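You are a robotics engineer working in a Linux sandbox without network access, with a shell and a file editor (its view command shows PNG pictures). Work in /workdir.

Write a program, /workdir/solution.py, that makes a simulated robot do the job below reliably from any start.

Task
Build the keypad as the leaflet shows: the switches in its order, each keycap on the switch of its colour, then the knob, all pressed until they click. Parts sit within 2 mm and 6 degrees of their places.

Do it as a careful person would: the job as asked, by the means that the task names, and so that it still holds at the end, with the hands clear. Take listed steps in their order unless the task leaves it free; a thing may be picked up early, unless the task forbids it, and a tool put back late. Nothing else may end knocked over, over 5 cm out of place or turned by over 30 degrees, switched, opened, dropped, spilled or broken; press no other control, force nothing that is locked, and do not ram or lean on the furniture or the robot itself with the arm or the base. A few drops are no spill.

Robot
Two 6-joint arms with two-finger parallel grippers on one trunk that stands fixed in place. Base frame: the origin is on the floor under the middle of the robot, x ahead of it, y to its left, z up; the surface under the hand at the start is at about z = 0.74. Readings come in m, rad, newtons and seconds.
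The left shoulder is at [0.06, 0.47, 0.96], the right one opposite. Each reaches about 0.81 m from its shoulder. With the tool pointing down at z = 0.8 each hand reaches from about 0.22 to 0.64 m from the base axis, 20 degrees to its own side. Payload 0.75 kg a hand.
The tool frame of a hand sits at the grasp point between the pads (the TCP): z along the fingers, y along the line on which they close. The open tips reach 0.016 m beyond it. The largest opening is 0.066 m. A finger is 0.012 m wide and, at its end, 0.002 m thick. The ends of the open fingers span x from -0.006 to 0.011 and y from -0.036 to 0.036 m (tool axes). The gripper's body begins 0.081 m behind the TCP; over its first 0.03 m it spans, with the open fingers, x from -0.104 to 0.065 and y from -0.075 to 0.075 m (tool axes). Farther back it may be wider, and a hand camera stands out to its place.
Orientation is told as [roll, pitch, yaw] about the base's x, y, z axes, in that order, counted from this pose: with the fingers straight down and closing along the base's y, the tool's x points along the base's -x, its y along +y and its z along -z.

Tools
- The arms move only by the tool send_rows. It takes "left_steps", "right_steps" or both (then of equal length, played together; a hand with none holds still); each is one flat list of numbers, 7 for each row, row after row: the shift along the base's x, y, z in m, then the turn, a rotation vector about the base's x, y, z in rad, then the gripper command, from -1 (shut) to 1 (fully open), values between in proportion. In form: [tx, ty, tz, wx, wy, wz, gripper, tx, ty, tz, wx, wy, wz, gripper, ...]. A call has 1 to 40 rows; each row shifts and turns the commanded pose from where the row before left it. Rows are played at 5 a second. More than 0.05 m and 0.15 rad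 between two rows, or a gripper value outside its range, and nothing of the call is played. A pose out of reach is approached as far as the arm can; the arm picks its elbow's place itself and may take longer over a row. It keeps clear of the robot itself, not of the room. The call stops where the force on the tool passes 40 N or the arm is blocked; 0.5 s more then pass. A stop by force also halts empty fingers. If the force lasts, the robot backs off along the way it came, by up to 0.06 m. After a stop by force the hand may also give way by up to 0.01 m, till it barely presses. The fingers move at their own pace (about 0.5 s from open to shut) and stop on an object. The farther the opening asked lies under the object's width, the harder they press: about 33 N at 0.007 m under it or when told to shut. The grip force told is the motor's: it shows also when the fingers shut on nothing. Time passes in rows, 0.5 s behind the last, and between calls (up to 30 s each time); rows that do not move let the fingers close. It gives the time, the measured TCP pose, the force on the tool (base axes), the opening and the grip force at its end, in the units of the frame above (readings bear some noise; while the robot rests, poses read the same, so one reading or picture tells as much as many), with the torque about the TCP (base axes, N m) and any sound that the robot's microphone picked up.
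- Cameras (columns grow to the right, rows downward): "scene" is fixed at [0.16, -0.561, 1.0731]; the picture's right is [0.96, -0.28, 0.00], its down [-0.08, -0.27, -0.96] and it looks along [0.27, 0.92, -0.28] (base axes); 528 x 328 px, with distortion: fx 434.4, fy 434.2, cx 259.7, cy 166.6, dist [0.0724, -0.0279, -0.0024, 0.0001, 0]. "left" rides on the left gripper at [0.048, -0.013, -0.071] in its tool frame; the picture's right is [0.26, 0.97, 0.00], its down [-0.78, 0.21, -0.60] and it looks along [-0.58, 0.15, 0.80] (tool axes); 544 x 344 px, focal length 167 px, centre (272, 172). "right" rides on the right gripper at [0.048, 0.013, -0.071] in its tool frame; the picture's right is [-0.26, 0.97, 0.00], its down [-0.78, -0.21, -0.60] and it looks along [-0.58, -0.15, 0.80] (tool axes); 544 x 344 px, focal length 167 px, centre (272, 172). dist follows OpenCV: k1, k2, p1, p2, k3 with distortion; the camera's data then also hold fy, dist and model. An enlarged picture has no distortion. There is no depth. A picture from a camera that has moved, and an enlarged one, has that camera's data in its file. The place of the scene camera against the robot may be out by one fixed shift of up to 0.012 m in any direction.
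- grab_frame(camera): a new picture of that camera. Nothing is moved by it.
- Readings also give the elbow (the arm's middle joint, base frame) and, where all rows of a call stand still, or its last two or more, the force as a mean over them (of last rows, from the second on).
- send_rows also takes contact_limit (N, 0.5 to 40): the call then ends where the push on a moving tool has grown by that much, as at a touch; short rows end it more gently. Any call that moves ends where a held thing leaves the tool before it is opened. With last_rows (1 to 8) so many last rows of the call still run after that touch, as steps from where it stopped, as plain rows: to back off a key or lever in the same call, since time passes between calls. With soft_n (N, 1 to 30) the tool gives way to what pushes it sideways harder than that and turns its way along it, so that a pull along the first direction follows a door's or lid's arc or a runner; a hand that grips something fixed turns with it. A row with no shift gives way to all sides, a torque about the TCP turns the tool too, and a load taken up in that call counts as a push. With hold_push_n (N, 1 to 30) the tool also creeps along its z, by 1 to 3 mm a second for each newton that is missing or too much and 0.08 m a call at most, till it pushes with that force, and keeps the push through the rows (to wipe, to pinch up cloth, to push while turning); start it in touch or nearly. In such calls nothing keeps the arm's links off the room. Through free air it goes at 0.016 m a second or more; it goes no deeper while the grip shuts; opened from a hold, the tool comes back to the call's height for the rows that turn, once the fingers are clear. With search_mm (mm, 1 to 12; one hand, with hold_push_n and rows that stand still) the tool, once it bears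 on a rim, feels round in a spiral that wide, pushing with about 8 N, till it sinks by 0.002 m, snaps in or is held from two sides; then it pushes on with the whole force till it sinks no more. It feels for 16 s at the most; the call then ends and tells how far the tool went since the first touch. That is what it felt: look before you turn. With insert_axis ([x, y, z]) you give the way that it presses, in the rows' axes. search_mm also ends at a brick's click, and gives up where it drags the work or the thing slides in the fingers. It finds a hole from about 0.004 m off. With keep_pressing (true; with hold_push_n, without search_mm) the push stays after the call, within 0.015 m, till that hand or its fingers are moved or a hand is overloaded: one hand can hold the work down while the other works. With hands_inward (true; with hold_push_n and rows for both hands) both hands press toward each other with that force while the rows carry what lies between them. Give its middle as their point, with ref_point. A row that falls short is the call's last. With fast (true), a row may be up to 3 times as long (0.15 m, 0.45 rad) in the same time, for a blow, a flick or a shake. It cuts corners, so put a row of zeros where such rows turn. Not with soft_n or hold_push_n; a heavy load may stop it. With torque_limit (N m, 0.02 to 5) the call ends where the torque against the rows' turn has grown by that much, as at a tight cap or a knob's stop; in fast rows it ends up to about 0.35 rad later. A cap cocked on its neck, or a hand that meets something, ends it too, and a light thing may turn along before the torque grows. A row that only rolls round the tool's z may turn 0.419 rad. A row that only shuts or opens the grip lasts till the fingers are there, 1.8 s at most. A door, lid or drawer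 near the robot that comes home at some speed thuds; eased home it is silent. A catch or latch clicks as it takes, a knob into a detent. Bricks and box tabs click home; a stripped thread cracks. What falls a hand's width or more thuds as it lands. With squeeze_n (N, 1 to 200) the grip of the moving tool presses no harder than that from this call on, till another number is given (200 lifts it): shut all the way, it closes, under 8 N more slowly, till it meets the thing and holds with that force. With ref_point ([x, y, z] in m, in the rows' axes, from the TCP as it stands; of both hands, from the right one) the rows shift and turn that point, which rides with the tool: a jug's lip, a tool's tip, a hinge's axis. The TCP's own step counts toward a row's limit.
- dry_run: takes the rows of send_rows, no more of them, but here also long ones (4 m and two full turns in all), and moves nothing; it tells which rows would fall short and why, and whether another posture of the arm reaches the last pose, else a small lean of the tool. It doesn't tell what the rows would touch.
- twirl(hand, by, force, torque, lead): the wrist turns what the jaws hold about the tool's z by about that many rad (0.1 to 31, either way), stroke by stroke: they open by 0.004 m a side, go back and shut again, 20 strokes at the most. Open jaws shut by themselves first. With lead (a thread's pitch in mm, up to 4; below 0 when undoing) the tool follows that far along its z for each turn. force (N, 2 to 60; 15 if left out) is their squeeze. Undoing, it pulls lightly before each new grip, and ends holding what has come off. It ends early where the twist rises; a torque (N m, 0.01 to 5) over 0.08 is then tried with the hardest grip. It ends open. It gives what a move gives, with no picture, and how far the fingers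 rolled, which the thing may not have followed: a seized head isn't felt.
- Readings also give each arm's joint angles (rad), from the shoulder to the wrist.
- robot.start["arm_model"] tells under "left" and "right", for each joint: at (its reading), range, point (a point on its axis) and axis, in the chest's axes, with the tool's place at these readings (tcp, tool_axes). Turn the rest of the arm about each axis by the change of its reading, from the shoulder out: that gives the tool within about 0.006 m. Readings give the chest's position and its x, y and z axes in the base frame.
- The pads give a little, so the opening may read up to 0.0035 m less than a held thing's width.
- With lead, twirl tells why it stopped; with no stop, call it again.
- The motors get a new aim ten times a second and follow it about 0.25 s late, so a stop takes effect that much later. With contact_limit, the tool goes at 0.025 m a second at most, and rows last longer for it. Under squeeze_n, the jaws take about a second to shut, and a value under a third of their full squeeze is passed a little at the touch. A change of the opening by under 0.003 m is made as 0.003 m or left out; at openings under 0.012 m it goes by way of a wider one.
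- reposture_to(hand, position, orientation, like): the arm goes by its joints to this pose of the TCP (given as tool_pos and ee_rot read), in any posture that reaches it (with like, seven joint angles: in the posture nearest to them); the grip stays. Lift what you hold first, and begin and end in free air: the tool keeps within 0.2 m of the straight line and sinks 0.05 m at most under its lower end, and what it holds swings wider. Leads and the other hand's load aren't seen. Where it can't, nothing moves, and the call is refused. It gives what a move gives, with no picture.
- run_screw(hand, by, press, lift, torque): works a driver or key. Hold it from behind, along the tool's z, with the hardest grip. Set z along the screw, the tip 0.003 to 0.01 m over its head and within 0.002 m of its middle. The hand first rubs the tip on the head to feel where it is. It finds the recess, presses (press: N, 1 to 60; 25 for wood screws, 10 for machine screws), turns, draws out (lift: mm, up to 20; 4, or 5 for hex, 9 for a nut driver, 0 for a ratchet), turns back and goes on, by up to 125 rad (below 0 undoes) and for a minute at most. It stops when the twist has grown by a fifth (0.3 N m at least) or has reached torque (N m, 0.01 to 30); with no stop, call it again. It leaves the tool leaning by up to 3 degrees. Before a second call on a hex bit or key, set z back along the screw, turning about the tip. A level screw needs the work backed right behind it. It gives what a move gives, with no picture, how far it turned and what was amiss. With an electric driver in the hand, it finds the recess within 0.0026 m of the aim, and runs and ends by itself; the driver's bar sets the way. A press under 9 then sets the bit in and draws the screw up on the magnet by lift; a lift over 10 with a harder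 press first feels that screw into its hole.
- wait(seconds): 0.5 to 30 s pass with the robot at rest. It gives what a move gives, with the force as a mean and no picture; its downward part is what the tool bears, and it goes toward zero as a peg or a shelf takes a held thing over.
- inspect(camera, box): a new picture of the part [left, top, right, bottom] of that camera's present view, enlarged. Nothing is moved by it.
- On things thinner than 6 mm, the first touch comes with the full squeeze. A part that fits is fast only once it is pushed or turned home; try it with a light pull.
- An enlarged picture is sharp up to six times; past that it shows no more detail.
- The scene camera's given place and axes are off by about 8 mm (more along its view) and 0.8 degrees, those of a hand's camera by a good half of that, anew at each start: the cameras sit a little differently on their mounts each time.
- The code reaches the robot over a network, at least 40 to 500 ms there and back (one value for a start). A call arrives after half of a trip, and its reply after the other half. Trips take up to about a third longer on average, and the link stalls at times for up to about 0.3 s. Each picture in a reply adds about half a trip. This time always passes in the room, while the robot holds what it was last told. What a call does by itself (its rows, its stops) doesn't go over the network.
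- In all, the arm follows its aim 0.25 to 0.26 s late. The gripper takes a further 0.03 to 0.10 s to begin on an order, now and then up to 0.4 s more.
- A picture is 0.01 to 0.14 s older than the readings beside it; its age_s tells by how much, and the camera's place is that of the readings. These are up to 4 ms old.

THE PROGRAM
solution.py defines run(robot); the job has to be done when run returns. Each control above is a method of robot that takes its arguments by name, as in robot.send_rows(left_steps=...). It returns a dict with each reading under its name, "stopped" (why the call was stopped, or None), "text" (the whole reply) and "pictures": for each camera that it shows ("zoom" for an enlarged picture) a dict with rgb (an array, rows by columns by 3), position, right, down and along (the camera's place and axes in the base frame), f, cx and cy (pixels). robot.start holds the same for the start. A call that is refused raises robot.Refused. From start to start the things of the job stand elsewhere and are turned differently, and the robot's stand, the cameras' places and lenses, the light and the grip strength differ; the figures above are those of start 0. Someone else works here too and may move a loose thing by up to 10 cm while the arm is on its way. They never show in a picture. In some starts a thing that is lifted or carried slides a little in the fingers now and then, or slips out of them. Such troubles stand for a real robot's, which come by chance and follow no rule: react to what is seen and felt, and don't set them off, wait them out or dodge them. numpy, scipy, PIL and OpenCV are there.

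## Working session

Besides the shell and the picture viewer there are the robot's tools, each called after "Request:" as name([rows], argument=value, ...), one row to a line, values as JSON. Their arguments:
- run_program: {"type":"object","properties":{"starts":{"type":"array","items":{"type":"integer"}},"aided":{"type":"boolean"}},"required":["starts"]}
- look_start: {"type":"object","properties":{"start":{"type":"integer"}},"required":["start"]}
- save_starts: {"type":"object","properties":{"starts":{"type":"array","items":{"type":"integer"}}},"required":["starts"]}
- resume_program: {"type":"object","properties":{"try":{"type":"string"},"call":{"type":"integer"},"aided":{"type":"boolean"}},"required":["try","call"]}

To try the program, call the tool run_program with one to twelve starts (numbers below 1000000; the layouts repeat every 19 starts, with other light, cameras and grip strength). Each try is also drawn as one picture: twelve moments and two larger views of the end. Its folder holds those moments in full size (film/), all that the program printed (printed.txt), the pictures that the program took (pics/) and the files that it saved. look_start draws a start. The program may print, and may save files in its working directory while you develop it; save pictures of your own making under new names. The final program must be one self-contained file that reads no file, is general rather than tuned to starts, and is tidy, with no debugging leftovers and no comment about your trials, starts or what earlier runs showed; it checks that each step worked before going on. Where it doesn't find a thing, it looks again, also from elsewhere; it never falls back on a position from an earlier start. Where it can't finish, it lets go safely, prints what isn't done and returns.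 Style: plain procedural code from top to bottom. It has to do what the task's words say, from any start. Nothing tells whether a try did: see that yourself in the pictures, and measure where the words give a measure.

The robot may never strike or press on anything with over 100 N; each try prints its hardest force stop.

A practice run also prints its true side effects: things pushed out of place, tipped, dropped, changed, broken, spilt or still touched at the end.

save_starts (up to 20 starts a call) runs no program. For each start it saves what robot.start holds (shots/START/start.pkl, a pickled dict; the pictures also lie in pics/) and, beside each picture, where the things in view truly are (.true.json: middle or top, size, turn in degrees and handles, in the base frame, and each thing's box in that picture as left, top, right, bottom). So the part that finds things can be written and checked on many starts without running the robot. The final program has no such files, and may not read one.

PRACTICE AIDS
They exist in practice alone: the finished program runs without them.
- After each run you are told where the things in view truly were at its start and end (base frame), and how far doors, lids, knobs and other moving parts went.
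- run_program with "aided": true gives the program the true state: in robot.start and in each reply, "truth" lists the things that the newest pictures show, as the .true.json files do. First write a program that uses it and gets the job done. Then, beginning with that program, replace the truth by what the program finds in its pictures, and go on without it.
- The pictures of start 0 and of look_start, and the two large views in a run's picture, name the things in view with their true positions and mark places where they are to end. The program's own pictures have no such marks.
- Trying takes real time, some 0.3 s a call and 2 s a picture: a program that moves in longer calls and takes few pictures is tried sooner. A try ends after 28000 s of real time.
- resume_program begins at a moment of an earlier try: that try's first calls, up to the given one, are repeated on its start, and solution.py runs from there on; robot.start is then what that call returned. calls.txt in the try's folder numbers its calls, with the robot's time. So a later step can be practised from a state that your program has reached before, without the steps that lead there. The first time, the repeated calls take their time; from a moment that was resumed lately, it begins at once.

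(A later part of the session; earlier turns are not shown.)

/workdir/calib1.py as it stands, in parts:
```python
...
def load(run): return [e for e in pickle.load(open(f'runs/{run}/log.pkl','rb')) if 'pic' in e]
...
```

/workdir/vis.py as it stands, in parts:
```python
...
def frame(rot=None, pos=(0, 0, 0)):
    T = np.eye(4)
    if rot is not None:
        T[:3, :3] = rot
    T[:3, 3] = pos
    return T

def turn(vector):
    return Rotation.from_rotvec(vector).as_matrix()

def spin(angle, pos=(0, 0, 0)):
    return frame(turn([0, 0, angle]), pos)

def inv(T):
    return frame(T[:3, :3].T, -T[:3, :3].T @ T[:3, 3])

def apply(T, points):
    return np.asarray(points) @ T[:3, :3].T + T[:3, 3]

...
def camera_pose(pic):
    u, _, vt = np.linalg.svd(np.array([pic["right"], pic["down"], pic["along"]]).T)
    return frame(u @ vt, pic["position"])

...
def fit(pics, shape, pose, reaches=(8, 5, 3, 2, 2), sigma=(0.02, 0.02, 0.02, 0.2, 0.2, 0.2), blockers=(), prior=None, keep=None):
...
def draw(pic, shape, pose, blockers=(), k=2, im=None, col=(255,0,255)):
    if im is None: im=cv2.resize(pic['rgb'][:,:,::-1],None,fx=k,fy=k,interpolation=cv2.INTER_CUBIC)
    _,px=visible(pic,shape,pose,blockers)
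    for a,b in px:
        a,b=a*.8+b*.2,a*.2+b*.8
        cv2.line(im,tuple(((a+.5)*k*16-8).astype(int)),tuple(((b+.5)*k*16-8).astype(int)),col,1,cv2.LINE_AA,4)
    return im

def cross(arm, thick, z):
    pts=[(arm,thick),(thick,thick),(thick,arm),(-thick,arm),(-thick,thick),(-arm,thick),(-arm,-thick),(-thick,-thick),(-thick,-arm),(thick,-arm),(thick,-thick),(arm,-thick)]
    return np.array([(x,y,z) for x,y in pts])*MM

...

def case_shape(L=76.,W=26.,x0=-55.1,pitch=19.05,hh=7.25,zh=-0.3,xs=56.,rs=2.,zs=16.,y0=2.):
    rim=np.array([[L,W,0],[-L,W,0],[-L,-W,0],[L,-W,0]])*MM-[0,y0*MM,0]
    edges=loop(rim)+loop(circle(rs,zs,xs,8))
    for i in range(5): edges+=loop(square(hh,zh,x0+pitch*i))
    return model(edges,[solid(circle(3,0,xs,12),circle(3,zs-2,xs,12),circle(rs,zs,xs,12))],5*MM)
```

```bash
cd /workdir; cat > kin.py <<'E'
from vis import *
JOINTS=[0,1,3,4,5,6]
DOWN=np.diag([-1.,1,-1])
def arm_geometry(start,hand):
    m=start['arm_model'][hand]
    chest=frame(np.array(start['chest axes']).T,start['chest position'])
    axes=np.array(m['axis'])[JOINTS]@chest[:3,:3].T
    u,_,vt=np.linalg.svd(np.array(m['tool_axes']).T)
    return dict(at=np.array(m['at'])[JOINTS],range=np.array(m['range'])[JOINTS],points=apply(chest,np.array(m['point'])[JOINTS]),axes=axes/np.linalg.norm(axes,axis=1,keepdims=True),tool=chest@frame(u@vt,m['tcp']))
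def forward(arm,q):
    T=np.eye(4); pts=[]; axs=[]
    for a,p,d in zip(arm['axes'],arm['points'],q-arm['at']):
        pts.append(apply(T,p)); axs.append(T[:3,:3]@a)
        R=cv2.Rodrigues(a*d)[0]; T=T@frame(R,p-R@p)
    T=T@arm['tool']; pts,axs=np.array(pts),np.array(axs)
    return T,np.vstack([np.cross(axs,T[:3,3]-pts).T,axs.T])
def gap(A,B): return np.r_[B[:3,3]-A[:3,3],Rotation.from_matrix(B[:3,:3]@A[:3,:3].T).as_rotvec()]
def inverse(arm,T,q):
    q=np.array(q,float)
    for _ in range(30):
        F,J=forward(arm,q); e=gap(F,T)
        if np.abs(e).max()<1e-6: break
        s=np.linalg.solve(J.T@J+1e-6*np.eye(6),J.T@e); q+=s/max(1,np.abs(s).max()/.4)
    return q
def read_pose(r,h): return frame(Rotation.from_euler('xyz',r[h+'_ee_rot']).as_matrix()@DOWN,r[h+'_tool_pos'])
E
cat > ana1.py <<'E'
from kin import *
import pickle
np.set_printoptions(precision=1,suppress=True,linewidth=200)
st=pickle.load(open('shots/0/start.pkl','rb')); arm=arm_geometry(st,'left')
L=pickle.load(open('runs/004_start0/log.pkl','rb')); pq=None
for e in L:
    if 'cmd' not in e: continue
    r=e['r']; qr=np.array(r['left_joint angles'])[JOINTS]; T=read_pose(r,'left')
    q=inverse(arm,T,qr); u=inverse(arm,frame(e['cmd'][1],e['cmd'][0]),qr)
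    J=forward(arm,q)[1]; tau=J.T@np.r_[r['left_wrist_force'],r['left_wrist_torque']]
    if pq is None: pq=q
    print(e['tag'],'u-q',(u-q)*1000,'dq',(q-pq)*1000,'q-qr',(q-qr)*1000,'tau*10',tau*10); pq=q
E
python3 ana1.py | awk 'NR%2==1 || NR<4'
```

```text
goto u-q [  0.   15.  -26.5   6.1   6.8  -5.3] dq [0. 0. 0. 0. 0. 0.] q-qr [ 0.2 -1.1  0.1  1.6  0.9 -0.5] tau*10 [-1.4  1.  17.6 -0.8 11.9 -0.7]
zero u-q [ -0.3  10.  -19.5   7.7   6.2  -6.4] dq [ 0.3  5.  -7.  -1.6  0.5  1.2] q-qr [ 0.5 -1.1  0.1  2.   1.4  0.6] tau*10 [-2.8  1.  20.1 -0.2 13.1  0.5]
zero5 u-q [ -0.6   9.8 -18.8   8.5   6.4  -5.2] dq [ 0.3  0.2 -0.7 -0.8 -0.2 -1.2] q-qr [ 0.8 -0.9 -0.6  1.2  1.2 -0.6] tau*10 [ 0.7  2.2 15.   0.7  9.2  0.3]
ax0+1 u-q [ -4.3   9.9 -21.    9.4   6.4  -9.3] dq [ 0.4  3.2 -3.8  0.   0.6  0.4] q-qr [ 1.5 -0.9  0.2  0.3  0.5  0.6] tau*10 [ 0.5  2.8 18.4  1.1 11.4  0.6]
ax0+1 u-q [ -6.7  10.5 -22.1   9.4   6.9  -9.7] dq [-0.1  1.2 -2.6 -0.   1.3 -2.1] q-qr [ 1.  -0.3  0.7  0.3  1.3  1.1] tau*10 [ 3.1  2.7 20.6  1.6 12.9  0.4]
ax0+1 u-q [ -9.   11.2 -20.2   7.7   4.4 -10. ] dq [-2.1  1.2 -4.2  0.   2.9 -2.1] q-qr [-1.5 -1.6  0.7  2.   0.7  0.5] tau*10 [-0.4  2.7 19.8  1.3 12.3  1. ]
ax0-1 u-q [ -6.1  10.6 -17.9   7.7   2.7  -7.1] dq [-0.1  0.4 -1.2  0.   0.7 -0.1] q-qr [ 0.1 -0.9 -2.4  2.   2.   0.2] tau*10 [ 1.6  1.7 15.7  1.3 10.   0.4]
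ax0-1 u-q [ -3.1   6.8 -11.    8.4   1.8  -4.6] dq [ 0.1 -0.6  1.1 -0.7 -2.6  0.5] q-qr [ 0.1 -1.3 -1.7  1.3 -0.4  0.5] tau*10 [ 1.6 -1.9  7.1  1.5  6.1  0.7]
ax0-1 u-q [ 0.8  0.3 -2.9  9.2  2.3 -1. ] dq [ 0.4 -0.3  4.  -0.7 -5.9  0.8] q-qr [ 0.5 -1.1  0.6  0.5  1.   1.4] tau*10 [ -0.9  -9.1 -14.   -0.3  -5.8  -0.3]
ax0-1 u-q [ 4.7 -8.3 -7.3  8.9  5.9 -0.1] dq [ 2.   0.6  9.3  0.6 -4.8  2.7] q-qr [ 0.5 -0.9  0.9  0.8 -0.3  0.3] tau*10 [ -0.6  -2.7 -18.7  -0.4 -11.6  -0.3]
ax1+1 u-q [  1.8 -11.6  -2.    7.3   2.6  -2.1] dq [-0.5 -0.2  1.2  1.6  0.5 -1.4] q-qr [ 0.2 -1.3  0.4  2.4  0.  -0.9] tau*10 [ -3.5  -1.6 -16.7  -1.3 -11.   -0.1]
ax1+1 u-q [ -2.7 -14.7  -2.5  10.    2.7  -8.1] dq [ 0.6 -0.1  1.8 -1.7 -0.3  1.5] q-qr [ 1.4  0.1  0.7 -0.3 -0.1  1.8] tau*10 [ -2.3   1.5 -15.9  -0.8 -11.3   0.3]
ax1+1 u-q [ -8.7 -14.1  -3.   10.1   2.6 -11.2] dq [-0.4 -3.3  7.2 -0.1 -3.9 -3.4] q-qr [ 0.9 -1.1  0.6 -0.4  0.1  2.4] tau*10 [  4.1   2.5 -19.4   2.3 -13.8   1. ]
ax1-1 u-q [ -5.7 -10.7 -11.6   8.6   6.4  -6.4] dq [-0.2 -0.6  1.  -0.  -0.5 -0.2] q-qr [-0.7 -1.3  0.5  1.1 -0.1 -1. ] tau*10 [ -1.9   4.  -15.4  -0.6 -11.9   0.5]
ax1-1 u-q [ -2.9  -6.8 -17.8  10.4   7.3  -4.5] dq [-0.  -0.2 -0.1  0.   0.3 -0. ] q-qr [-0.3 -1.5  0.1 -0.7 -0.2  0.4] tau*10 [ 3.6 11.4  2.2  1.5 -3.4  0.2]
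ax1-1 u-q [  1.8  -0.5 -26.3   9.6   7.4  -1.3] dq [ 0.3 -0.2 -1.7 -0.8  2.6  2.8] q-qr [-0.1 -0.2  1.5  0.1  1.2  1.1] tau*10 [-3.1 12.4 14.9 -1.   5.2 -0.4]
ax1-1 u-q [  4.9   5.9 -22.9   9.8   5.3  -0.4] dq [ 1.5  0.2 -7.1  0.2  4.1  1.4] q-qr [ 0.3  1.  -1.5 -0.1  2.3  0.6] tau*10 [-1.3  6.1 14.9 -0.8  7.9 -0.5]
ax2+1 u-q [  4.8   2.7 -19.9   9.8   5.5  -0.4] dq [ 0.   0.1 -2.6 -0.9  4.5  0.5] q-qr [ 0.4  0.7 -1.  -0.1  0.2  0.6] tau*10 [ 2.6  7.4 16.2  0.6  8.  -0.3]
ax2+1 u-q [  4.3  -0.4 -21.   10.    6.9   1.1] dq [ 0.2  0.2 -1.2 -0.2  3.8 -1.8] q-qr [ 0.9  0.3  0.5 -0.2 -0.1 -0.8] tau*10 [-1.7  6.5 13.1 -0.3  6.1 -0.3]
ax2+1 u-q [  4.2  -7.  -18.2  10.2   3.6  -0. ] dq [ 0.1 -0.9  0.9 -0.1  1.4  0.1] q-qr [-1.   0.1 -0.8 -0.5  1.4  0.3] tau*10 [ 2.  16.3 13.8  0.2  2.6 -0.2]
ax2-1 u-q [  3.8  -7.6 -19.1  10.4   2.3   0.5] dq [ 0.  -0.1 -0.9  0.   1.1  0. ] q-qr [-0.6 -1.   1.3 -0.7  0.3 -0.2] tau*10 [-1.3 12.  12.3 -1.1  3.5 -0.7]
ax2-1 u-q [  3.6  -3.6 -17.5   9.2   4.5   0.9] dq [ 0.8 -0.8  1.  -1.4 -4.5  1.6] q-qr [-0.4 -1.6  1.4  0.5 -0.1 -0.6] tau*10 [-5.5  8.1  7.1 -2.1  2.3 -0.4]
ax2-1 u-q [  3.8   1.9 -14.4   8.8   2.9   1.1] dq [ 0.3 -1.6  2.   0.3 -6.1  0.2] q-qr [-0.6 -2.   0.8  0.9  0.9 -0.9] tau*10 [-4.1  1.3  1.3 -1.9  0.9 -0.4]
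ax2-1 u-q [  2.9   8.  -10.8   9.9   4.6  -0.5] dq [ 0.5 -0.2  0.4 -0.5 -6.6  0.8] q-qr [ 0.4 -1.1  0.4 -0.2 -1.   0.7] tau*10 [-2.4 -3.   4.  -1.1  4.3 -0.3]
```

```bash
cd /workdir; cat > solution.py <<'E'
import sys; sys.path.insert(0,'/workdir')
from kin import *
import pickle
np.set_printoptions(precision=1,suppress=True,linewidth=200)
def run(robot):
    out=open('dev.txt','w'); log=[]
    def P(*a): print(*a,file=out,flush=True)
    h='left'; arm=arm_geometry(robot.start,h)
    S=dict(q=arm['at'].copy(),cmd=read_pose(robot.start,h))
    S['u']=inverse(arm,S['cmd'],S['q'])
    def send(us,tag):
        rows=[]
        for u in us:
            T=forward(arm,u)[0]; rows+=list(gap(S['cmd'],T))+[1]; S['cmd']=T
        r=robot.send_rows(left_steps=[float(v) for v in rows]); S['u']=us[-1]
        q=inverse(arm,read_pose(r,h),S['q'])
        P(tag,'u-q',(us[-1]-q)*1000,'dq',(q-S['q'])*1000,r['stopped'],'short' in r['text']); S['q']=q; log.append((tag,us,q,r))
    oth=read_pose(robot.start,'right'); d=(np.array([0.3,-0.35,1.0])-oth[:3,3])/10
    robot.send_rows(right_steps=[float(v) for v in list(d)+[0,0,0,1]]*10)
    for pos,yaw in [((0.3,0.3,0.82),0),((0.42,0.15,0.82),1.2),((0.45,0.04,0.81),0)]:
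        qt=inverse(arm,frame(turn([0,0,yaw])@DOWN,pos),S['q']); u0=S['u']
        P('posture',qt*100)
        send([u0+(qt-u0)*k/14 for k in range(1,15)]+[qt]*3,'go')
        for sg in ([1,1,1,1,1,1],[1,-1,1,-1,1,-1]):
          for s in (1,-1):
            u0=S['u']; u1=qt+s*0.025*np.array(sg)
            send([u0+(u1-u0)*k/3 for k in range(1,4)],f'w{s:+d}')
            send([u1],'  hold'); send([u1]*5,'  hold')
    pickle.dump(log,open('log.pkl','wb'))
E
```

```text
(no output)
```

Request:
run_program(starts=[0,23])

```text
start 0: the program ran to its end; ended at 58 s after 40 calls; force stops 0; side effects: none; picture: runs/008_start0/film.png
truly, at the start (base frame, m): keypad case middle [0.396, 0.113, 0.756], turned -94.0 degrees; green key switch middle [0.438, 0.294, 0.748], turned -66.0 degrees; green keycap middle [0.453, 0.225, 0.746], turned -94.0 degrees; red key switch middle [0.333, 0.227, 0.748], turned 85.0 degrees; red keycap middle [0.308, 0.415, 0.746], turned -62.0 degrees; white key switch middle [0.465, 0.118, 0.748], turned 155.0 degrees; white keycap middle [0.523, 0.367, 0.746], turned -74.0 degrees; blue key switch middle [0.385, 0.219, 0.748], turned 118.0 degrees; blue keycap middle [0.335, 0.294, 0.746], turned 16.0 degrees; yellow key switch middle [0.469, -0.069, 0.748], turned -143.0 degrees; yellow keycap middle [0.285, 0.26, 0.746], turned 0.0 degrees; keypad knob middle [0.476, 0.178, 0.748], turned 121.0 degrees; keypad leaflet middle [0.711, 0.221, 0.873], turned -78.0 degrees
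truly, at the end (base frame, m): keypad case middle [0.396, 0.113, 0.756], turned -94.0 degrees; green key switch middle [0.438, 0.294, 0.748], turned -66.0 degrees; green keycap middle [0.453, 0.225, 0.746], turned -94.0 degrees; red key switch middle [0.333, 0.227, 0.748], turned 85.0 degrees; red keycap middle [0.308, 0.415, 0.746], turned -62.0 degrees; white key switch middle [0.465, 0.118, 0.748], turned 155.0 degrees; white keycap middle [0.523, 0.367, 0.746], turned -74.0 degrees; blue key switch middle [0.385, 0.219, 0.748], turned 118.0 degrees; blue keycap middle [0.335, 0.294, 0.746], turned 16.0 degrees; yellow key switch middle [0.469, -0.069, 0.748], turned -143.0 degrees; yellow keycap middle [0.285, 0.26, 0.746], turned 0.0 degrees; keypad knob middle [0.476, 0.178, 0.748], turned 121.0 degrees; keypad leaflet middle [0.711, 0.221, 0.873], turned -78.0 degrees; speaker volume knob middle [0.625, -0.445, 0.91], turned to 0.0 degrees (shut 0.0, open 270.0); black speaker middle [0.622, -0.495, 0.825], turned -93.0 degrees
truly, parts that move: speaker volume knob turns from 0 (shut) to 270 (open) degrees: 0 at the start, 0 to 0 on the way, 0 at the end

start 23: the program ran to its end; ended at 68 s after 40 calls; force stops 0; side effects: none; picture: runs/008_start23/film.png
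truly, at the start (base frame, m): keypad case middle [0.237, 0.037, 0.756], turned 87.0 degrees; green key switch middle [0.23, -0.077, 0.748], turned -166.0 degrees; green keycap middle [0.449, 0.266, 0.746], turned 75.0 degrees; red key switch middle [0.398, 0.185, 0.748], turned -36.0 degrees; red keycap middle [0.318, 0.156, 0.746], turned -53.0 degrees; white key switch middle [0.336, 0.053, 0.748], turned -85.0 degrees; white keycap middle [0.288, 0.369, 0.746], turned 161.0 degrees; blue key switch middle [0.332, 0.214, 0.748], turned 105.0 degrees; blue keycap middle [0.264, 0.313, 0.746], turned -103.0 degrees; yellow key switch middle [0.456, 0.093, 0.748], turned 72.0 degrees; yellow keycap middle [0.348, 0.108, 0.746], turned -47.0 degrees; keypad knob middle [0.32, 0.012, 0.748], turned 66.0 degrees; keypad leaflet middle [0.622, 0.106, 0.873], turned -102.0 degrees
truly, at the end (base frame, m): keypad case middle [0.237, 0.037, 0.756], turned 87.0 degrees; green key switch middle [0.23, -0.077, 0.748], turned -166.0 degrees; green keycap middle [0.449, 0.266, 0.746], turned 75.0 degrees; red key switch middle [0.398, 0.185, 0.748], turned -36.0 degrees; white key switch middle [0.336, 0.053, 0.748], turned -85.0 degrees; white keycap middle [0.288, 0.369, 0.746], turned 161.0 degrees; blue key switch middle [0.332, 0.214, 0.748], turned 105.0 degrees; yellow key switch middle [0.456, 0.093, 0.748], turned 72.0 degrees; yellow keycap middle [0.348, 0.108, 0.746], turned -47.0 degrees; keypad knob middle [0.32, 0.012, 0.748], turned 66.0 degrees; keypad leaflet middle [0.622, 0.106, 0.873], turned -102.0 degrees; speaker volume knob middle [0.525, -0.495, 0.91], turned to 0.0 degrees (shut 0.0, open 270.0); black speaker middle [0.522, -0.545, 0.825],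 turned -93.0 degrees; piece of cardboard middle [0.532, -0.559, 0.748], turned -90.0 degrees
truly, parts that move: speaker volume knob turns from 0 (shut) to 270 (open) degrees: 0 at the start, 0 to 0 on the way, 0 at the end
```

```bash
cd /workdir; ls -d runs/* | tail -2; R=$(ls -d runs/* | tail -2|head -1); head -14 $R/dev.txt; for R in $(ls -d runs/* | tail -2); do echo; awk '/posture/{print; n=0; next} {n++; if(n>1 && n%3==1) print}' $R/dev.txt | tail -n +1| cut -c1-60; done
```

```text
runs/008_start0
runs/008_start23
posture [ 61.6  13.8 230.1   0.1  70.3  61.5]
go u-q [  5.8  21.6   0.7   2.9 -12.7   1.7] dq [ 332.1   20.4  612.1   -3.5 -662.8  336.6] None False
w+1 u-q [  1.9  30.3  -4.9  14.2  -1.9 -12.3] dq [29.  16.3 30.7 13.7 14.2 39. ] None False
  hold u-q [  2.7  29.8  -5.3  12.5  -2.6 -10.2] dq [-0.8  0.5  0.3  1.8  0.7 -2.2] None False
  hold u-q [  0.7  29.6  -5.   14.7  -3.8 -13.8] dq [ 2.   0.2 -0.2 -2.2  1.2  3.7] None False
w-1 u-q [ -2.5   2.9 -14.6   3.3  -9.7  -0.5] dq [-46.8 -23.4 -40.4 -38.6 -44.1 -63.3] None False
  hold u-q [ -2.8   6.5 -15.3   7.4  -4.7  -0.7] dq [ 0.2 -3.5  0.7 -4.1 -5.   0.2] None False
  hold u-q [ -3.2   7.3 -15.2   9.2  -4.1  -3.6] dq [ 0.5 -0.8 -0.1 -1.9 -0.6  2.9] None False
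w+1 u-q [ 6.7 11.3 -5.2  7.1  0.1 -6.5] dq [40.1 -4.  40.1  2.1 45.8  2.9] None False
  hold u-q [ 5.8 11.8 -6.5  7.1  0.9 -7.4] dq [ 0.8 -0.5  1.3 -0.  -0.7  0.8] None False
  hold u-q [ 6.8 12.  -6.9  6.4  0.2 -4.7] dq [-1.  -0.2  0.3  0.8  0.7 -2.6] None False
w-1 u-q [ -6.   23.4 -19.7  10.1  -6.4  -1.5] dq [-37.2  38.7 -37.1  46.2 -43.4  46.7] None False
  hold u-q [ -5.   23.  -18.7   7.7  -5.8  -0.6] dq [-1.   0.4 -1.   2.5 -0.6 -0.9] None False
  hold u-q [ -6.   22.2 -17.5   9.6  -4.6  -4.1] dq [ 1.   0.8 -1.2 -2.  -1.2  3.5] None False

posture [ 61.6  13.8 230.1   0.1  70.3  61.5]
  hold u-q [  0.7  29.6  -5.   14.7  -3.8 -13.8] dq [ 2.   0
  hold u-q [ -3.2   7.3 -15.2   9.2  -4.1  -3.6] dq [ 0.5 -0
  hold u-q [ 6.8 12.  -6.9  6.4  0.2 -4.7] dq [-1.  -0.2  0.
  hold u-q [ -6.   22.2 -17.5   9.6  -4.6  -4.1] dq [ 1.   0
posture [ 72.7  61.6 148.    0.1 104.5 192.6]
  hold u-q [ -4.5  -0.7  12.3  25.3 -21.3 -16.9] dq [-0.4  0
  hold u-q [-12.5 -26.6  -0.3  25.  -24.3 -23.5] dq [-0.  -2
  hold u-q [ -5.  -24.5  11.3  22.8 -20.9 -18.6] dq [-0.2 -1
  hold u-q [-12.7   1.8  -5.7  25.2 -23.3 -13.8] dq [-0.1  0
posture [ 83.4 101.4  75.1   0.1 137.7  83.3]
  hold u-q [  2.9  14.8 -29.9  11.2  23.1   2.1] dq [ 0.1  2
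  hold u-q [ -5.1 -16.9 -26.9  11.9  16.6  -8.5] dq [-0.4  0
  hold u-q [  4.1 -15.3 -23.9  11.9  11.6  -6.2] dq [ 0.3  0
  hold u-q [ -7.2  11.3 -38.1  17.4  16.6  -2.4] dq [ 0.4 -0

posture [ 61.6  13.9 230.1   0.1  70.2  61.5]
  hold u-q [ 3.6 22.7 -9.8 12.6  2.6 -9.1] dq [-0.1  0.3  0.
  hold u-q [ -7.4   7.1 -21.6   7.1  -1.  -14.3] dq [-0.   0
  hold u-q [  3.1   8.1  -6.5   9.2  -2.5 -11.5] dq [ 0.6 -0
  hold u-q [ -9.6  16.3 -17.6  14.2  -4.6  -7.2] dq [ 0.5  0
posture [ 72.7  61.7 147.9   0.1 104.5 192.6]
  hold u-q [ -1.5   0.5   5.3  21.4 -16.1 -13.9] dq [ 0.9  1
  hold u-q [-11.5 -23.3 -10.9  18.1 -19.1 -19.5] dq [ 0.4 -0
  hold u-q [ -3.7 -20.7   2.1  22.9 -10.1 -17.4] dq [ 0.7 -1
  hold u-q [-12.5  -2.9  -2.6  24.  -26.7 -14. ] dq [-0.4  0
posture [ 83.4 101.5  75.1   0.1 137.7  83.3]
  hold u-q [  3.7  11.1 -28.8  10.2  20.7   4.3] dq [ 0.1 -1
  hold u-q [ -5.4 -18.6 -40.3   6.6  19.8 -10.2] dq [-0.2 -2
  hold u-q [ -0.6 -15.3 -29.5  12.6  20.7  -9.4] dq [ 0.3 -1
  hold u-q [ -7.3   4.  -28.8  13.   13.5  -3.5] dq [ 0.   0
```

```bash
cd /workdir; python3 - <<'E'
s=open('vis.py').read()
s=s.replace("L=76.,W=26.,x0=-55.1,pitch=19.05,hh=7.25,zh=-0.3,xs=56.,rs=2.,zs=16.,y0=2.","L=76.,W=25.85,x0=-54.9,pitch=19.05,hh=7.2,zh=-0.2,xs=56.,rs=2.1,zs=13.5,y0=2.")
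open('vis.py','w').write(s)
E
cat > solution.py <<'E'
import sys; sys.path.insert(0,'/workdir')
from kin import *
import pickle
np.set_printoptions(precision=1,suppress=True,linewidth=200)
def run(robot):
    out=open('dev.txt','w'); log=[]
    def P(*a): print(*a,file=out,flush=True)
    h='left'; arm=arm_geometry(robot.start,h)
    S=dict(q=arm['at'].copy(),cmd=read_pose(robot.start,h),c=np.zeros(6),d=np.array([5,11,7,2,2,3.])*1e-3)
    S['T']=S['cmd']
    def send(us):
        rows=[]
        for u in us:
            T=forward(arm,u)[0]; rows+=list(gap(S['cmd'],T))+[0.2]; S['cmd']=T
        r=robot.send_rows(left_steps=[float(v) for v in rows])
        S['T']=read_pose(r,h); S['q']=inverse(arm,S['T'],S['q']); return r
    def move(T,n=1,hold=2,tag=''):
        q0=S['q']; q1=inverse(arm,T,q0); dq=q1-q0; s=np.clip(dq/0.0006,-1,1)
        us=[q0+dq*k/n+S['c']+s*S['d'] for k in range(1,n+1)]
        us+= [us[-1]]*hold+[q1+S['c']]
        r=send(us); e=S['q']-q1
        c0=S['c'].copy()
        S['c']=S['c']-e*0.7
        pic=robot.inspect(camera=h,box=[181,63,363,177])['pictures']['zoom']
        P(tag,'dq',dq*1000,'e',e*1000,'c',S['c']*1000,'tcp err',gap(T,S['T'])[:3]*1000)
        log.append(dict(tag=tag,T=T,Tr=S['T'],q0=q0,q1=q1,q=S['q'],s=s,c=c0,pic=pic,r=r))
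    oth=read_pose(robot.start,'right'); d=(np.array([0.3,-0.35,1.05])-oth[:3,3])/10
    robot.send_rows(right_steps=[float(v) for v in list(d)+[0,0,0,1]]*10)
    T0=frame(turn([0,0,1.5])@DOWN,[0.398,0.145,0.795])
    move(frame(None,[0,0,.03])@T0,16,tag='go'); move(T0,3,tag='down')
    rng=np.random.default_rng(0)
    for k in range(12):
        T=frame(None,rng.normal(size=3)*(0.003 if k<6 else 0.001))@T0
        move(T,tag='new'); move(T,tag='   ')
    pickle.dump(log,open('log.pkl','wb'))
E
```

```text
(no output)
```

Request:
run_program(starts=[0])

```text
start 0: the program ran to its end; ended at 47 s after 53 calls; force stops 0; side effects: none; picture: runs/009_start0/film.png
truly, at the start (base frame, m): keypad case middle [0.396, 0.113, 0.756], turned -94.0 degrees; green key switch middle [0.438, 0.294, 0.748], turned -66.0 degrees; green keycap middle [0.453, 0.225, 0.746], turned -94.0 degrees; red key switch middle [0.333, 0.227, 0.748], turned 85.0 degrees; red keycap middle [0.308, 0.415, 0.746], turned -62.0 degrees; white key switch middle [0.465, 0.118, 0.748], turned 155.0 degrees; white keycap middle [0.523, 0.367, 0.746], turned -74.0 degrees; blue key switch middle [0.385, 0.219, 0.748], turned 118.0 degrees; blue keycap middle [0.335, 0.294, 0.746], turned 16.0 degrees; yellow key switch middle [0.469, -0.069, 0.748], turned -143.0 degrees; yellow keycap middle [0.285, 0.26, 0.746], turned 0.0 degrees; keypad knob middle [0.476, 0.178, 0.748], turned 121.0 degrees; keypad leaflet middle [0.711, 0.221, 0.873], turned -78.0 degrees
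truly, at the end (base frame, m): keypad case middle [0.396, 0.113, 0.756], turned -94.0 degrees; green key switch middle [0.438, 0.294, 0.748], turned -66.0 degrees; green keycap middle [0.453, 0.225, 0.746], turned -94.0 degrees; red key switch middle [0.333, 0.227, 0.748], turned 85.0 degrees; red keycap middle [0.308, 0.415, 0.746], turned -62.0 degrees; white key switch middle [0.465, 0.118, 0.748], turned 155.0 degrees; white keycap middle [0.523, 0.367, 0.746], turned -74.0 degrees; blue key switch middle [0.385, 0.219, 0.748], turned 118.0 degrees; blue keycap middle [0.335, 0.294, 0.746], turned 16.0 degrees; yellow key switch middle [0.469, -0.069, 0.748], turned -143.0 degrees; yellow keycap middle [0.285, 0.26, 0.746], turned 0.0 degrees; keypad knob middle [0.476, 0.178, 0.748], turned 121.0 degrees; keypad leaflet middle [0.711, 0.221, 0.873], turned -78.0 degrees; speaker volume knob middle [0.625, -0.445, 0.91], turned to 0.0 degrees (shut 0.0, open 270.0); black speaker middle [0.622, -0.495, 0.825], turned -93.0 degrees
truly, parts that move: speaker volume knob turns from 0 (shut) to 270 (open) degrees: 0 at the start, 0 to 0 on the way, 0 at the end
```

```bash
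cd /workdir; cat > ana2.py <<'E'
from kin import *
from calib1 import slide
import pickle,glob
np.set_printoptions(precision=1,suppress=True,linewidth=200,sign=' ',floatmode='fixed')
R=sorted(glob.glob('runs/*'))[-1]; L=pickle.load(open(R+'/log.pkl','rb')); sh=case_shape()
W=spin(np.radians(-94),[.396,.113,.7585])@frame(None,[0,.002,0]); E=frame(turn(np.radians([1.7,1,1.2])),[0,0,0])
Wr=None
for e in L[1:]:
    C=camera_pose(e['pic'])
    if Wr is None:
        p=inv(frame(E[:3,:3]@C[:3,:3],C[:3,3]+[-.003,.004,-.005]))@W
    else: p=inv(C)@Wr
    p,q=fit([e['pic']],sh,p,(14,10,8,6,4,3,2,2),sigma=(.01,.01,.01,.05,.05,.05))
    if Wr is None: Wr=C@p
    Tt=Wr@inv(p)@inv(C)@e['Tr']
    print(e['tag'],'dq',(e['q1']-e['q0'])*1000,'e',(e['q']-e['q1'])*1000,'err',gap(e['T'],e['Tr'])[:3]*1000,f'| q{q:.2f} cam-read',gap(e['Tr'],Tt)[:3]*1000,gap(e['Tr'],Tt)[3:]*1000)
cv2.imwrite('tmp/a.png',draw(e['pic'],sh,p))
E
python3 ana2.py
```

```text
down dq [  -8.8   41.5   27.1   23.3 -106.8  -16.9] e [ 0.7  0.9 -3.0 -7.8 10.0  6.2] err [-0.1  1.4  0.3] | q0.83 cam-read [ 0.0 -0.0 -0.0] [-0.0 -0.0 -0.0]
new dq [-0.7 -3.1 -0.7  7.8 -4.2 -6.1] e [ 1.3  3.0 -3.2 -4.7  3.4  7.0] err [ 0.1  0.1 -0.6] | q0.84 cam-read [ 0.6  0.2  0.1] [-0.7 -0.3 -0.2]
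    dq [-1.3 -3.0  3.2  4.7 -3.4 -7.0] e [-0.4  2.4  2.5 -1.3 -1.4 -2.7] err [-0.5  1.0 -1.7] | q0.84 cam-read [ 0.0 -0.1 -0.2] [ 0.3  2.4 -0.6]
new dq [ 2.3  1.4 -6.3  1.3  1.4  4.6] e [-1.3  1.0 -2.8  1.6  3.3  0.8] err [ 0.4  0.1  0.2] | q0.79 cam-read [-0.0  0.0 -0.3] [-1.3  1.0 -0.1]
    dq [ 1.3 -1.0  2.8 -1.6 -3.3 -0.8] e [-0.0  1.2 -2.0 -2.4 -1.5  2.3] err [ 0.9 -0.3 -0.1] | q0.80 cam-read [ 0.1  0.0 -0.2] [-1.3  2.8  0.2]
new dq [-12.1   3.7   5.6   2.4  -7.0 -14.5] e [ 1.1 -2.1 -2.6  1.9  3.4 -1.0] err [-0.1 -1.0  1.6] | q0.83 cam-read [ 0.3 -0.4 -0.3] [10.6  6.3 -4.5]
    dq [-1.1  2.1  2.6 -1.9 -3.4  1.0] e [ 1.3 -1.4  3.0 -0.3  1.2  2.5] err [-1.2  0.4 -0.1] | q0.76 cam-read [-0.2 -0.0 -0.2] [-2.4 -0.8  0.0]
new dq [17.3 -9.2  8.1  0.3 -1.8 16.1] e [-1.9  3.3 -1.7  1.9 -2.9 -4.0] err [ 0.9 -0.0 -1.1] | q0.83 cam-read [ 0.1 -0.2 -0.2] [-0.4  6.1 -0.3]
    dq [ 1.9 -3.3  1.7 -1.9  2.9  4.0] e [-1.0  3.5 -2.2 -1.9 -0.1  3.1] err [ 0.7  0.4 -1.1] | q0.82 cam-read [ 0.2  0.0 -0.3] [ 0.6  4.5 -0.1]
new dq [  3.9  -4.4  19.7   1.9 -16.6  -0.2] e [ 0.1  2.4 -3.6  0.0  1.2 -1.9] err [ 0.5 -0.5 -0.3] | q0.80 cam-read [ 0.6  0.2 -0.7] [ 8.0 14.6 -2.4]
    dq [-0.1 -2.4  3.6 -0.0 -1.2  1.9] e [-0.1  2.9 -2.0 -0.3  1.9 -1.9] err [-0.0  0.2 -0.9] | q0.86 cam-read [ 0.7  0.0 -0.3] [  0.5  13.0   0.2]
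new dq [ -5.6   2.7 -20.3   0.3  14.7  -3.7] e [ 1.4 -3.6  2.2 -3.5  1.2  4.5] err [-0.4  0.2  1.1] | q0.81 cam-read [ 0.2 -0.1 -0.3] [ 0.5  3.2 -0.8]
    dq [-1.4  3.6 -2.2  3.5 -1.2 -4.5] e [  1.2  -4.2   3.8   1.3 -12.3   1.5] err [ 0.7 -1.8  1.0] | q0.78 cam-read [ 0.2 -0.2 -0.4] [-0.8  5.1  0.0]
new dq [-9.2  2.6 -4.2 -1.3 14.2 -9.5] e [ 0.6 -2.9  4.6  0.3  3.3  1.5] err [-1.6  1.1  0.2] | q0.83 cam-read [ 0.1 -0.1 -0.2] [ 0.7 -0.6 -0.1]
    dq [-0.6  2.9 -4.6 -0.3 -3.3 -1.5] e [ 0.7  0.2  2.0  0.1  4.2 -2.3] err [-1.4  0.9 -0.6] | q0.82 cam-read [ 0.2 -0.0 -0.0] [-0.2 -0.7 -0.3]
new dq [  0.5   4.0 -11.9  -0.1   1.5   3.6] e [-0.4 -2.8  1.9  0.5  4.5 -3.6] err [-0.8  0.9  0.8] | q0.84 cam-read [ 0.3 -0.1 -0.1] [-0.4  2.1  0.6]
    dq [ 0.4  2.8 -1.9 -0.5 -4.5  3.6] e [-1.1 -1.9 -3.0  3.0 -6.2 -1.8] err [ 1.9 -1.8  1.6] | q0.84 cam-read [ 0.4 -0.2 -0.1] [-1.2  4.9 -0.2]
new dq [ 0.6  1.7  7.9 -3.0  1.6  1.3] e [-0.6 -1.0  0.9  1.2  4.4 -0.3] err [-0.7  0.8  0.2] | q0.79 cam-read [-0.1 -0.1 -0.2] [-1.7 -0.7 -0.1]
    dq [ 0.6  1.0 -0.9 -1.2 -4.4  0.3] e [-0.7  2.6  0.2 -1.3  0.7  1.1] err [-0.1  0.8 -1.3] | q0.75 cam-read [ 0.2 -0.1 -0.2] [-0.4  1.9  0.1]
new dq [ 4.2 -7.0  4.3  1.3 -0.8  2.5] e [-1.4  2.7  4.0 -2.5 -7.5  4.1] err [ 0.4  1.1 -2.2] | q0.80 cam-read [ 0.2 -0.3 -0.1] [-1.5  2.3  0.1]
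    dq [ 1.4 -2.7 -4.0  2.5  7.5 -4.1] e [-1.5  0.5 -2.4  2.5 -5.0 -3.0] err [ 1.5 -1.0  0.4] | q0.81 cam-read [ 0.3 -0.2 -0.3] [-1.9  2.0  0.1]
new dq [ 1.3 -0.4  3.8 -2.5  3.5  2.7] e [-0.6  1.2 -4.2 -0.5  7.2  1.6] err [ 0.2  0.3  0.5] | q0.83 cam-read [ 0.1  0.1 -0.3] [-0.9  0.2  0.0]
    dq [ 0.6 -1.2  4.2  0.5 -7.2 -1.6] e [ 1.5  0.9  2.9 -2.8 -1.9  1.2] err [-0.8  0.4 -1.1] | q0.79 cam-read [ 0.2  0.1 -0.1] [-0.6  3.1  0.4]
new dq [-4.5  0.3 -7.4  2.8  5.1 -4.1] e [ 4.9  0.4 -1.3  0.8  1.7  1.5] err [-1.6 -1.8  0.1] | q0.83 cam-read [ 0.3  0.1 -0.3] [-0.8  4.0  0.3]
    dq [-4.9 -0.4  1.3 -0.8 -1.7 -1.5] e [-3.7 -0.1 -0.4  3.1  3.6 -2.5] err [ 0.5  1.3  0.1] | q0.79 cam-read [ 0.2 -0.3 -0.2] [ 0.2  1.6  0.2]
```

```bash
cd /workdir; cat > solution.py <<'E'
import sys; sys.path.insert(0,'/workdir')
from kin import *
import pickle
np.set_printoptions(precision=1,suppress=True,linewidth=200,sign=' ',floatmode='fixed')
def run(robot):
    out=open('dev.txt','w'); log=[]
    def P(*a): print(*a,file=out,flush=True)
    h='left'; arm=arm_geometry(robot.start,h)
    S=dict(q=arm['at'].copy(),cmd=read_pose(robot.start,h),c=np.zeros(6),d=np.array([6,14,9,2,2,3.])*1e-3)
    S['T']=S['cmd']
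    def send(us):
        rows=[]
        for u in us:
            T=forward(arm,u)[0]; rows+=list(gap(S['cmd'],T))+[0.2]; S['cmd']=T
        r=robot.send_rows(left_steps=[float(v) for v in rows]); S['u']=us[-1]
        S['T']=read_pose(r,h); S['q']=inverse(arm,S['T'],S['q']); return r
    def move(T,n=1,hold=2,tag=''):
        q0=S['q']; q1=inverse(arm,T,q0); dq=q1-q0; s=np.clip(dq/0.0006,-1,1)
        us=[q0+dq*k/n+S['c']+s*S['d'] for k in range(1,n+1)]
        us+= [us[-1]]*hold+[q1+S['c']]
        r=send(us); e=S['q']-q1
        S['c']=S['c']-e*0.7
    oth=read_pose(robot.start,'right'); d=(np.array([0.3,-0.35,1.05])-oth[:3,3])/10
    robot.send_rows(right_steps=[float(v) for v in list(d)+[0,0,0,1]]*10)
    T0=frame(turn([0,0,1.5])@DOWN,[0.398,0.145,0.795])
    move(frame(None,[0,0,.03])@T0,16,tag='go'); move(T0,3,tag='down'); move(T0)
    for j,step,n in [(4,2,6),(3,2,6),(0,2,7),(1,4,6),(2,3,6)]:
        u0=S['u'].copy(); q0=S['q'].copy(); Ta=S['T']
        for k in list(range(1,n+1))+list(range(n-1,-n-1,-1))+[0]:
            u=u0.copy(); u[j]+=k*step*1e-3
            r=send([u])
            C=camera_pose(robot.grab_frame(camera=h)['pictures'][h]) if j==4 else None
            P(j,f'{k*step:4d}',(S['q']-q0)*1000,(np.array(r['left_joint angles'])[JOINTS]-q0)[j]*1000//1,gap(Ta,S['T'])[:3]*1000)
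            log.append((j,k*step,S['q'],S['T'],C,r))
    pickle.dump(log,open('log.pkl','wb'))
E
```

```text
(no output)
```

Request:
run_program(starts=[0])

```text
start 0: the program ran to its end; ended at 92 s after 121 calls; force stops 0; side effects: none; picture: runs/010_start0/film.png
truly, at the start (base frame, m): keypad case middle [0.396, 0.113, 0.756], turned -94.0 degrees; green key switch middle [0.438, 0.294, 0.748], turned -66.0 degrees; green keycap middle [0.453, 0.225, 0.746], turned -94.0 degrees; red key switch middle [0.333, 0.227, 0.748], turned 85.0 degrees; red keycap middle [0.308, 0.415, 0.746], turned -62.0 degrees; white key switch middle [0.465, 0.118, 0.748], turned 155.0 degrees; white keycap middle [0.523, 0.367, 0.746], turned -74.0 degrees; blue key switch middle [0.385, 0.219, 0.748], turned 118.0 degrees; blue keycap middle [0.335, 0.294, 0.746], turned 16.0 degrees; yellow key switch middle [0.469, -0.069, 0.748], turned -143.0 degrees; yellow keycap middle [0.285, 0.26, 0.746], turned 0.0 degrees; keypad knob middle [0.476, 0.178, 0.748], turned 121.0 degrees; keypad leaflet middle [0.711, 0.221, 0.873], turned -78.0 degrees
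truly, at the end (base frame, m): keypad case middle [0.396, 0.113, 0.756], turned -94.0 degrees; green key switch middle [0.438, 0.294, 0.748], turned -66.0 degrees; green keycap middle [0.453, 0.225, 0.746], turned -94.0 degrees; red key switch middle [0.333, 0.227, 0.748], turned 85.0 degrees; red keycap middle [0.308, 0.415, 0.746], turned -62.0 degrees; white key switch middle [0.465, 0.118, 0.748], turned 155.0 degrees; blue key switch middle [0.385, 0.219, 0.748], turned 118.0 degrees; blue keycap middle [0.335, 0.294, 0.746], turned 16.0 degrees; yellow key switch middle [0.469, -0.069, 0.748], turned -143.0 degrees; yellow keycap middle [0.285, 0.26, 0.746], turned 0.0 degrees; keypad knob middle [0.476, 0.178, 0.748], turned 121.0 degrees; keypad leaflet middle [0.711, 0.221, 0.873], turned -78.0 degrees; speaker volume knob middle [0.625, -0.445, 0.91], turned to 0.0 degrees (shut 0.0, open 270.0); black speaker middle [0.622, -0.495, 0.825], turned -93.0 degrees
truly, parts that move: speaker volume knob turns from 0 (shut) to 270 (open) degrees: 0 at the start, 0 to 0 on the way, 0 at the end
```

```bash
cd /workdir; R=$(ls -d runs/* | tail -1); cat $R/dev.txt | head -19; python3 - <<'E'
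import pickle,glob,numpy as np
L=pickle.load(open(sorted(glob.glob('/workdir/runs/*'))[-1]+'/log.pkl','rb'))
for j in (3,0,1,2):
    E=[e for e in L if e[0]==j]
    print(j,' '.join(f'{e[1]}:{(e[2][j]-E[0][2][j])*1000:.1f}' for e in E))
E
```

```text
4    2 [-0.2 -0.2  0.4 -0.0 -0.2 -0.2] -1.0 [ 0.0  0.1  0.0]
4    4 [-0.0 -0.4  0.7 -0.0 -0.4 -0.0] -1.0 [-0.1  0.1  0.0]
4    6 [-0.1  1.0 -1.4 -0.7  7.5  0.3] 5.0 [-0.7  0.9 -0.1]
4    8 [-0.1  0.2  0.1 -0.7  6.8  0.3] 6.0 [-0.9  1.1 -0.1]
4   10 [-0.3 -0.4  1.2 -0.4  3.5 -0.1] 5.0 [-0.6  0.9 -0.1]
4   12 [ 0.2 -1.4  1.8 -1.2 10.8  0.9] 12.0 [-1.8  1.9  0.2]
4   10 [ 0.3 -0.6  0.4 -1.4 14.3  1.1] 13.0 [-2.0  2.1  0.2]
4    8 [-0.4 -0.5 -0.2  0.1 16.3 -0.5] 15.0 [-2.1  2.3  0.3]
4    6 [-0.5 -0.4 -0.9 -0.4  5.5 -0.2] 3.0 [-0.3  0.7  0.4]
4    4 [-0.1 -1.0  0.3 -2.0  3.4  1.1] 3.0 [-0.2  0.7  0.4]
4    2 [-0.1 -1.0  0.3 -2.0  3.4  1.1] 3.0 [-0.2  0.7  0.4]
4    0 [-0.1 -1.0  0.3 -2.0  3.4  1.1] 3.0 [-0.2  0.7  0.4]
4   -2 [-0.1 -1.1  0.1  0.8  1.8  1.4] -1.0 [-0.2  0.1  0.5]
4   -4 [-0.2 -1.9  1.5  1.9 -1.0  0.7] -1.0 [-0.2 -0.1  0.5]
4   -6 [ 0.0 -1.3  0.5  0.8  1.6  1.6] -1.0 [-0.3  0.1  0.5]
4   -8 [ -0.2  -0.7  -0.7   2.3 -12.0  -0.5] -13.0 [ 1.8 -2.1  0.5]
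4  -10 [-0.9 -0.7 -0.7  2.5 -5.5 -0.3] -6.0 [ 1.1 -1.0  0.5]
4  -12 [-0.9 -0.5 -1.5  2.5 -4.9 -0.3] -6.0 [ 1.2 -1.1  0.6]
4    0 [-1.2 -1.6  0.3  2.7  0.8 -0.8] 1.0 [ 0.1  0.1  0.7]
3 2:0.0 4:-1.6 6:-1.6 8:7.8 10:6.9 12:6.9 10:6.9 8:6.9 6:5.3 4:5.3 2:5.3 0:3.7 -2:0.3 -4:0.3 -6:-2.4 -8:-7.7 -10:-7.7 -12:-11.0 0:-4.2
0 2:0.0 4:0.5 6:0.2 8:1.0 10:4.3 12:4.6 14:7.3 12:9.8 10:9.8 8:9.7 6:9.7 4:9.3 2:9.0 0:8.0 -2:5.9 -4:4.4 -6:1.1 -8:-0.1 -10:-2.8 -12:-6.7 -14:-10.8 0:-7.2
1 4:0.0 8:0.6 12:2.7 16:6.3 20:8.8 24:14.2 20:14.6 16:14.3 12:14.7 8:13.0 4:13.1 0:13.3 -4:12.0 -8:9.5 -12:6.4 -16:-0.4 -20:-0.6 -24:-2.6 0:-3.0
2 3:0.0 6:4.3 9:4.4 12:8.7 15:10.7 18:16.3 15:19.5 12:18.8 9:18.2 6:14.3 3:8.8 0:6.7 -3:3.0 -6:1.0 -9:1.7 -12:-2.6 -15:-10.4 -18:-14.4 0:-8.0
```

```bash
cd /workdir; python3 - <<'E'
import pickle,glob,numpy as np
from kin import *
L=pickle.load(open(sorted(glob.glob('/workdir/runs/*'))[-1]+'/log.pkl','rb'))
for j in (3,0,1,2):
    E=[e for e in L if e[0]==j]
    for k in range(6):
        if k!=j: print(j,k,' '.join(f"{(e[5]['left_joint angles'][JOINTS[k]]-E[0][5]['left_joint angles'][JOINTS[k]])*1000:.0f}" for e in E))
E=[e for e in L if e[0]==4]
print([round(gap(E[0][4],e[4])[3:]@np.array([.7,.7,0])*1000,1) for e in E])
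print([e[5]['left_wrist_force'][0] for e in E])
print([round(e[5]['time'],1) for e in E])
E
```

```text
3 0 0 0 0 0 0 0 0 0 0 0 0 0 0 0 0 0 0 0 0
3 1 0 0 0 0 0 -1 -1 -1 -1 -1 -1 -1 -1 -1 -1 -1 -1 -1 -1
3 2 0 0 0 0 0 0 0 0 0 0 0 0 0 0 0 0 0 0 0
3 4 0 -2 -2 -2 0 0 0 0 -2 -2 -2 -2 -2 -2 -2 -2 -2 -3 -3
3 5 0 0 0 0 0 0 0 0 0 0 0 0 0 0 0 0 0 0 0
0 1 0 0 0 0 0 0 0 0 0 0 0 0 0 0 0 0 0 0 0 0 0 0
0 2 0 0 0 0 0 0 0 -2 -2 -2 -2 -2 -2 -2 -2 -2 0 -2 -2 -2 -2 -2
0 3 0 0 0 1 1 1 1 -2 -2 -2 -2 3 1 1 1 1 1 1 1 3 3 1
0 4 0 1 7 1 1 1 3 3 3 3 3 5 3 3 1 1 3 8 8 3 3 1
0 5 0 2 2 0 0 0 0 0 0 0 0 -3 0 0 0 0 -3 -3 -3 -3 -5 -5
1 0 0 0 0 0 0 0 0 0 0 0 0 0 0 0 0 1 1 1 1
1 2 0 0 0 0 0 0 0 -1 -1 -1 -1 -1 -1 -1 -1 -1 -1 -1 -1
1 3 0 0 -3 0 0 -3 -3 -1 0 0 0 0 2 2 -1 0 0 0 2
1 4 0 -5 0 2 -3 -2 2 2 0 7 5 9 0 4 5 0 4 7 -2
1 5 0 0 3 0 0 3 3 3 2 2 2 2 2 2 2 2 2 2 -2
2 0 0 0 0 0 0 0 0 0 0 0 0 0 0 0 0 0 0 0 0
2 1 0 0 0 0 2 2 2 2 2 2 2 2 2 2 2 2 2 2 2
2 3 0 0 -2 -2 -5 -5 -5 -3 -2 -2 -2 0 0 0 0 0 0 0 -2
2 4 0 -2 0 -3 2 -2 0 0 -5 4 7 5 7 -5 -2 4 9 -2 4
2 5 0 0 0 0 4 4 4 4 4 4 4 4 4 4 4 4 4 0 0
[np.float64(0.0), np.float64(5.0), np.float64(6.3), np.float64(7.2), np.float64(5.6), np.float64(12.1), np.float64(13.8), np.float64(14.9), np.float64(3.7), np.float64(3.6), np.float64(3.6), np.float64(3.5), np.float64(-0.7), np.float64(-0.9), np.float64(0.2), np.float64(-13.6), np.float64(-7.0), np.float64(-7.2), np.float64(-0.1)]
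[0.5, 0.4, 0.5, 0.4, 2.1, 1.1, 0.2, -1.4, 1.5, 1.5, 0.5, 0.7, 1.3, -0.3, -3.5, 2.4, -0.6, -2.0, -0.3]
[11.0, 12.1, 13.1, 14.0, 14.9, 15.8, 16.7, 17.6, 18.6, 19.5, 20.4, 21.3, 22.3, 23.2, 24.1, 25.0, 25.9, 26.9, 27.8]
```

```bash
cd /workdir; python3 - <<'E'
s=open('solution.py').read()
s=s[:s.index("    for j,step,n in")]+'''    u0=S['u'].copy(); q0=S['q'].copy()
    def show(tag,seqs):
        o=[]
        for us in seqs:
            r=send(us); log.append((tag,us,S['q'],r)); o.append((np.array(r['left_joint angles'])[JOINTS]-q0)*1000)
        o=np.array(o); P(tag)
        for j in (1,2,3,4): P('   ',j,' '.join(f'{v:3.0f}' for v in o[:,j]))
    e=np.eye(6)*1e-3
    show('ABAB j1 4',[[u0+e[1]*4*(k%2)] for k in range(1,11)])
    show('ABAB j1 4 hold',[[u0+e[1]*4*(k%2)]*5 for k in range(1,9)])
    show('ABAB j1 4 slow',[[u0+e[1]*4*((i/6) if k%2 else 1-i/6) for i in range(1,7)] for k in range(1,9)])
    show('tiny',[[u0+e[1]*0.02*(k%2)] for k in range(1,9)])
    show('ABAB j4 6',[[u0+e[4]*6*(k%2)] for k in range(1,11)])
    show('ramp j4 slow',[[u0+e[4]*2*(k-1+i/4) for i in range(1,5)] for k in range(1,13)])
    pickle.dump(log,open('log.pkl','wb'))
'''
open('solution.py','w').write(s)
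E
```

```text
(no output)
```

Request:
run_program(starts=[0])

```text
start 0: the program ran to its end; ended at 77 s after 60 calls; force stops 0; side effects: none; picture: runs/011_start0/film.png
truly, at the start (base frame, m): keypad case middle [0.396, 0.113, 0.756], turned -94.0 degrees; green key switch middle [0.438, 0.294, 0.748], turned -66.0 degrees; green keycap middle [0.453, 0.225, 0.746], turned -94.0 degrees; red key switch middle [0.333, 0.227, 0.748], turned 85.0 degrees; red keycap middle [0.308, 0.415, 0.746], turned -62.0 degrees; white key switch middle [0.465, 0.118, 0.748], turned 155.0 degrees; white keycap middle [0.523, 0.367, 0.746], turned -74.0 degrees; blue key switch middle [0.385, 0.219, 0.748], turned 118.0 degrees; blue keycap middle [0.335, 0.294, 0.746], turned 16.0 degrees; yellow key switch middle [0.469, -0.069, 0.748], turned -143.0 degrees; yellow keycap middle [0.285, 0.26, 0.746], turned 0.0 degrees; keypad knob middle [0.476, 0.178, 0.748], turned 121.0 degrees; keypad leaflet middle [0.711, 0.221, 0.873], turned -78.0 degrees
truly, at the end (base frame, m): keypad case middle [0.396, 0.113, 0.756], turned -94.0 degrees; green key switch middle [0.438, 0.294, 0.748], turned -66.0 degrees; green keycap middle [0.453, 0.225, 0.746], turned -94.0 degrees; red key switch middle [0.333, 0.227, 0.748], turned 85.0 degrees; red keycap middle [0.308, 0.415, 0.746], turned -62.0 degrees; white key switch middle [0.465, 0.118, 0.748], turned 155.0 degrees; white keycap middle [0.523, 0.367, 0.746], turned -74.0 degrees; blue key switch middle [0.385, 0.219, 0.748], turned 118.0 degrees; blue keycap middle [0.335, 0.294, 0.746], turned 16.0 degrees; yellow key switch middle [0.469, -0.069, 0.748], turned -143.0 degrees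; yellow keycap middle [0.285, 0.26, 0.746], turned 0.0 degrees; keypad knob middle [0.476, 0.178, 0.748], turned 121.0 degrees; keypad leaflet middle [0.711, 0.221, 0.873], turned -78.0 degrees; speaker volume knob middle [0.625, -0.445, 0.91], turned to 0.0 degrees (shut 0.0, open 270.0); black speaker middle [0.622, -0.495, 0.825], turned -93.0 degrees
truly, parts that move: speaker volume knob turns from 0 (shut) to 270 (open) degrees: 0 at the start, 0 to 0 on the way, 0 at the end
```

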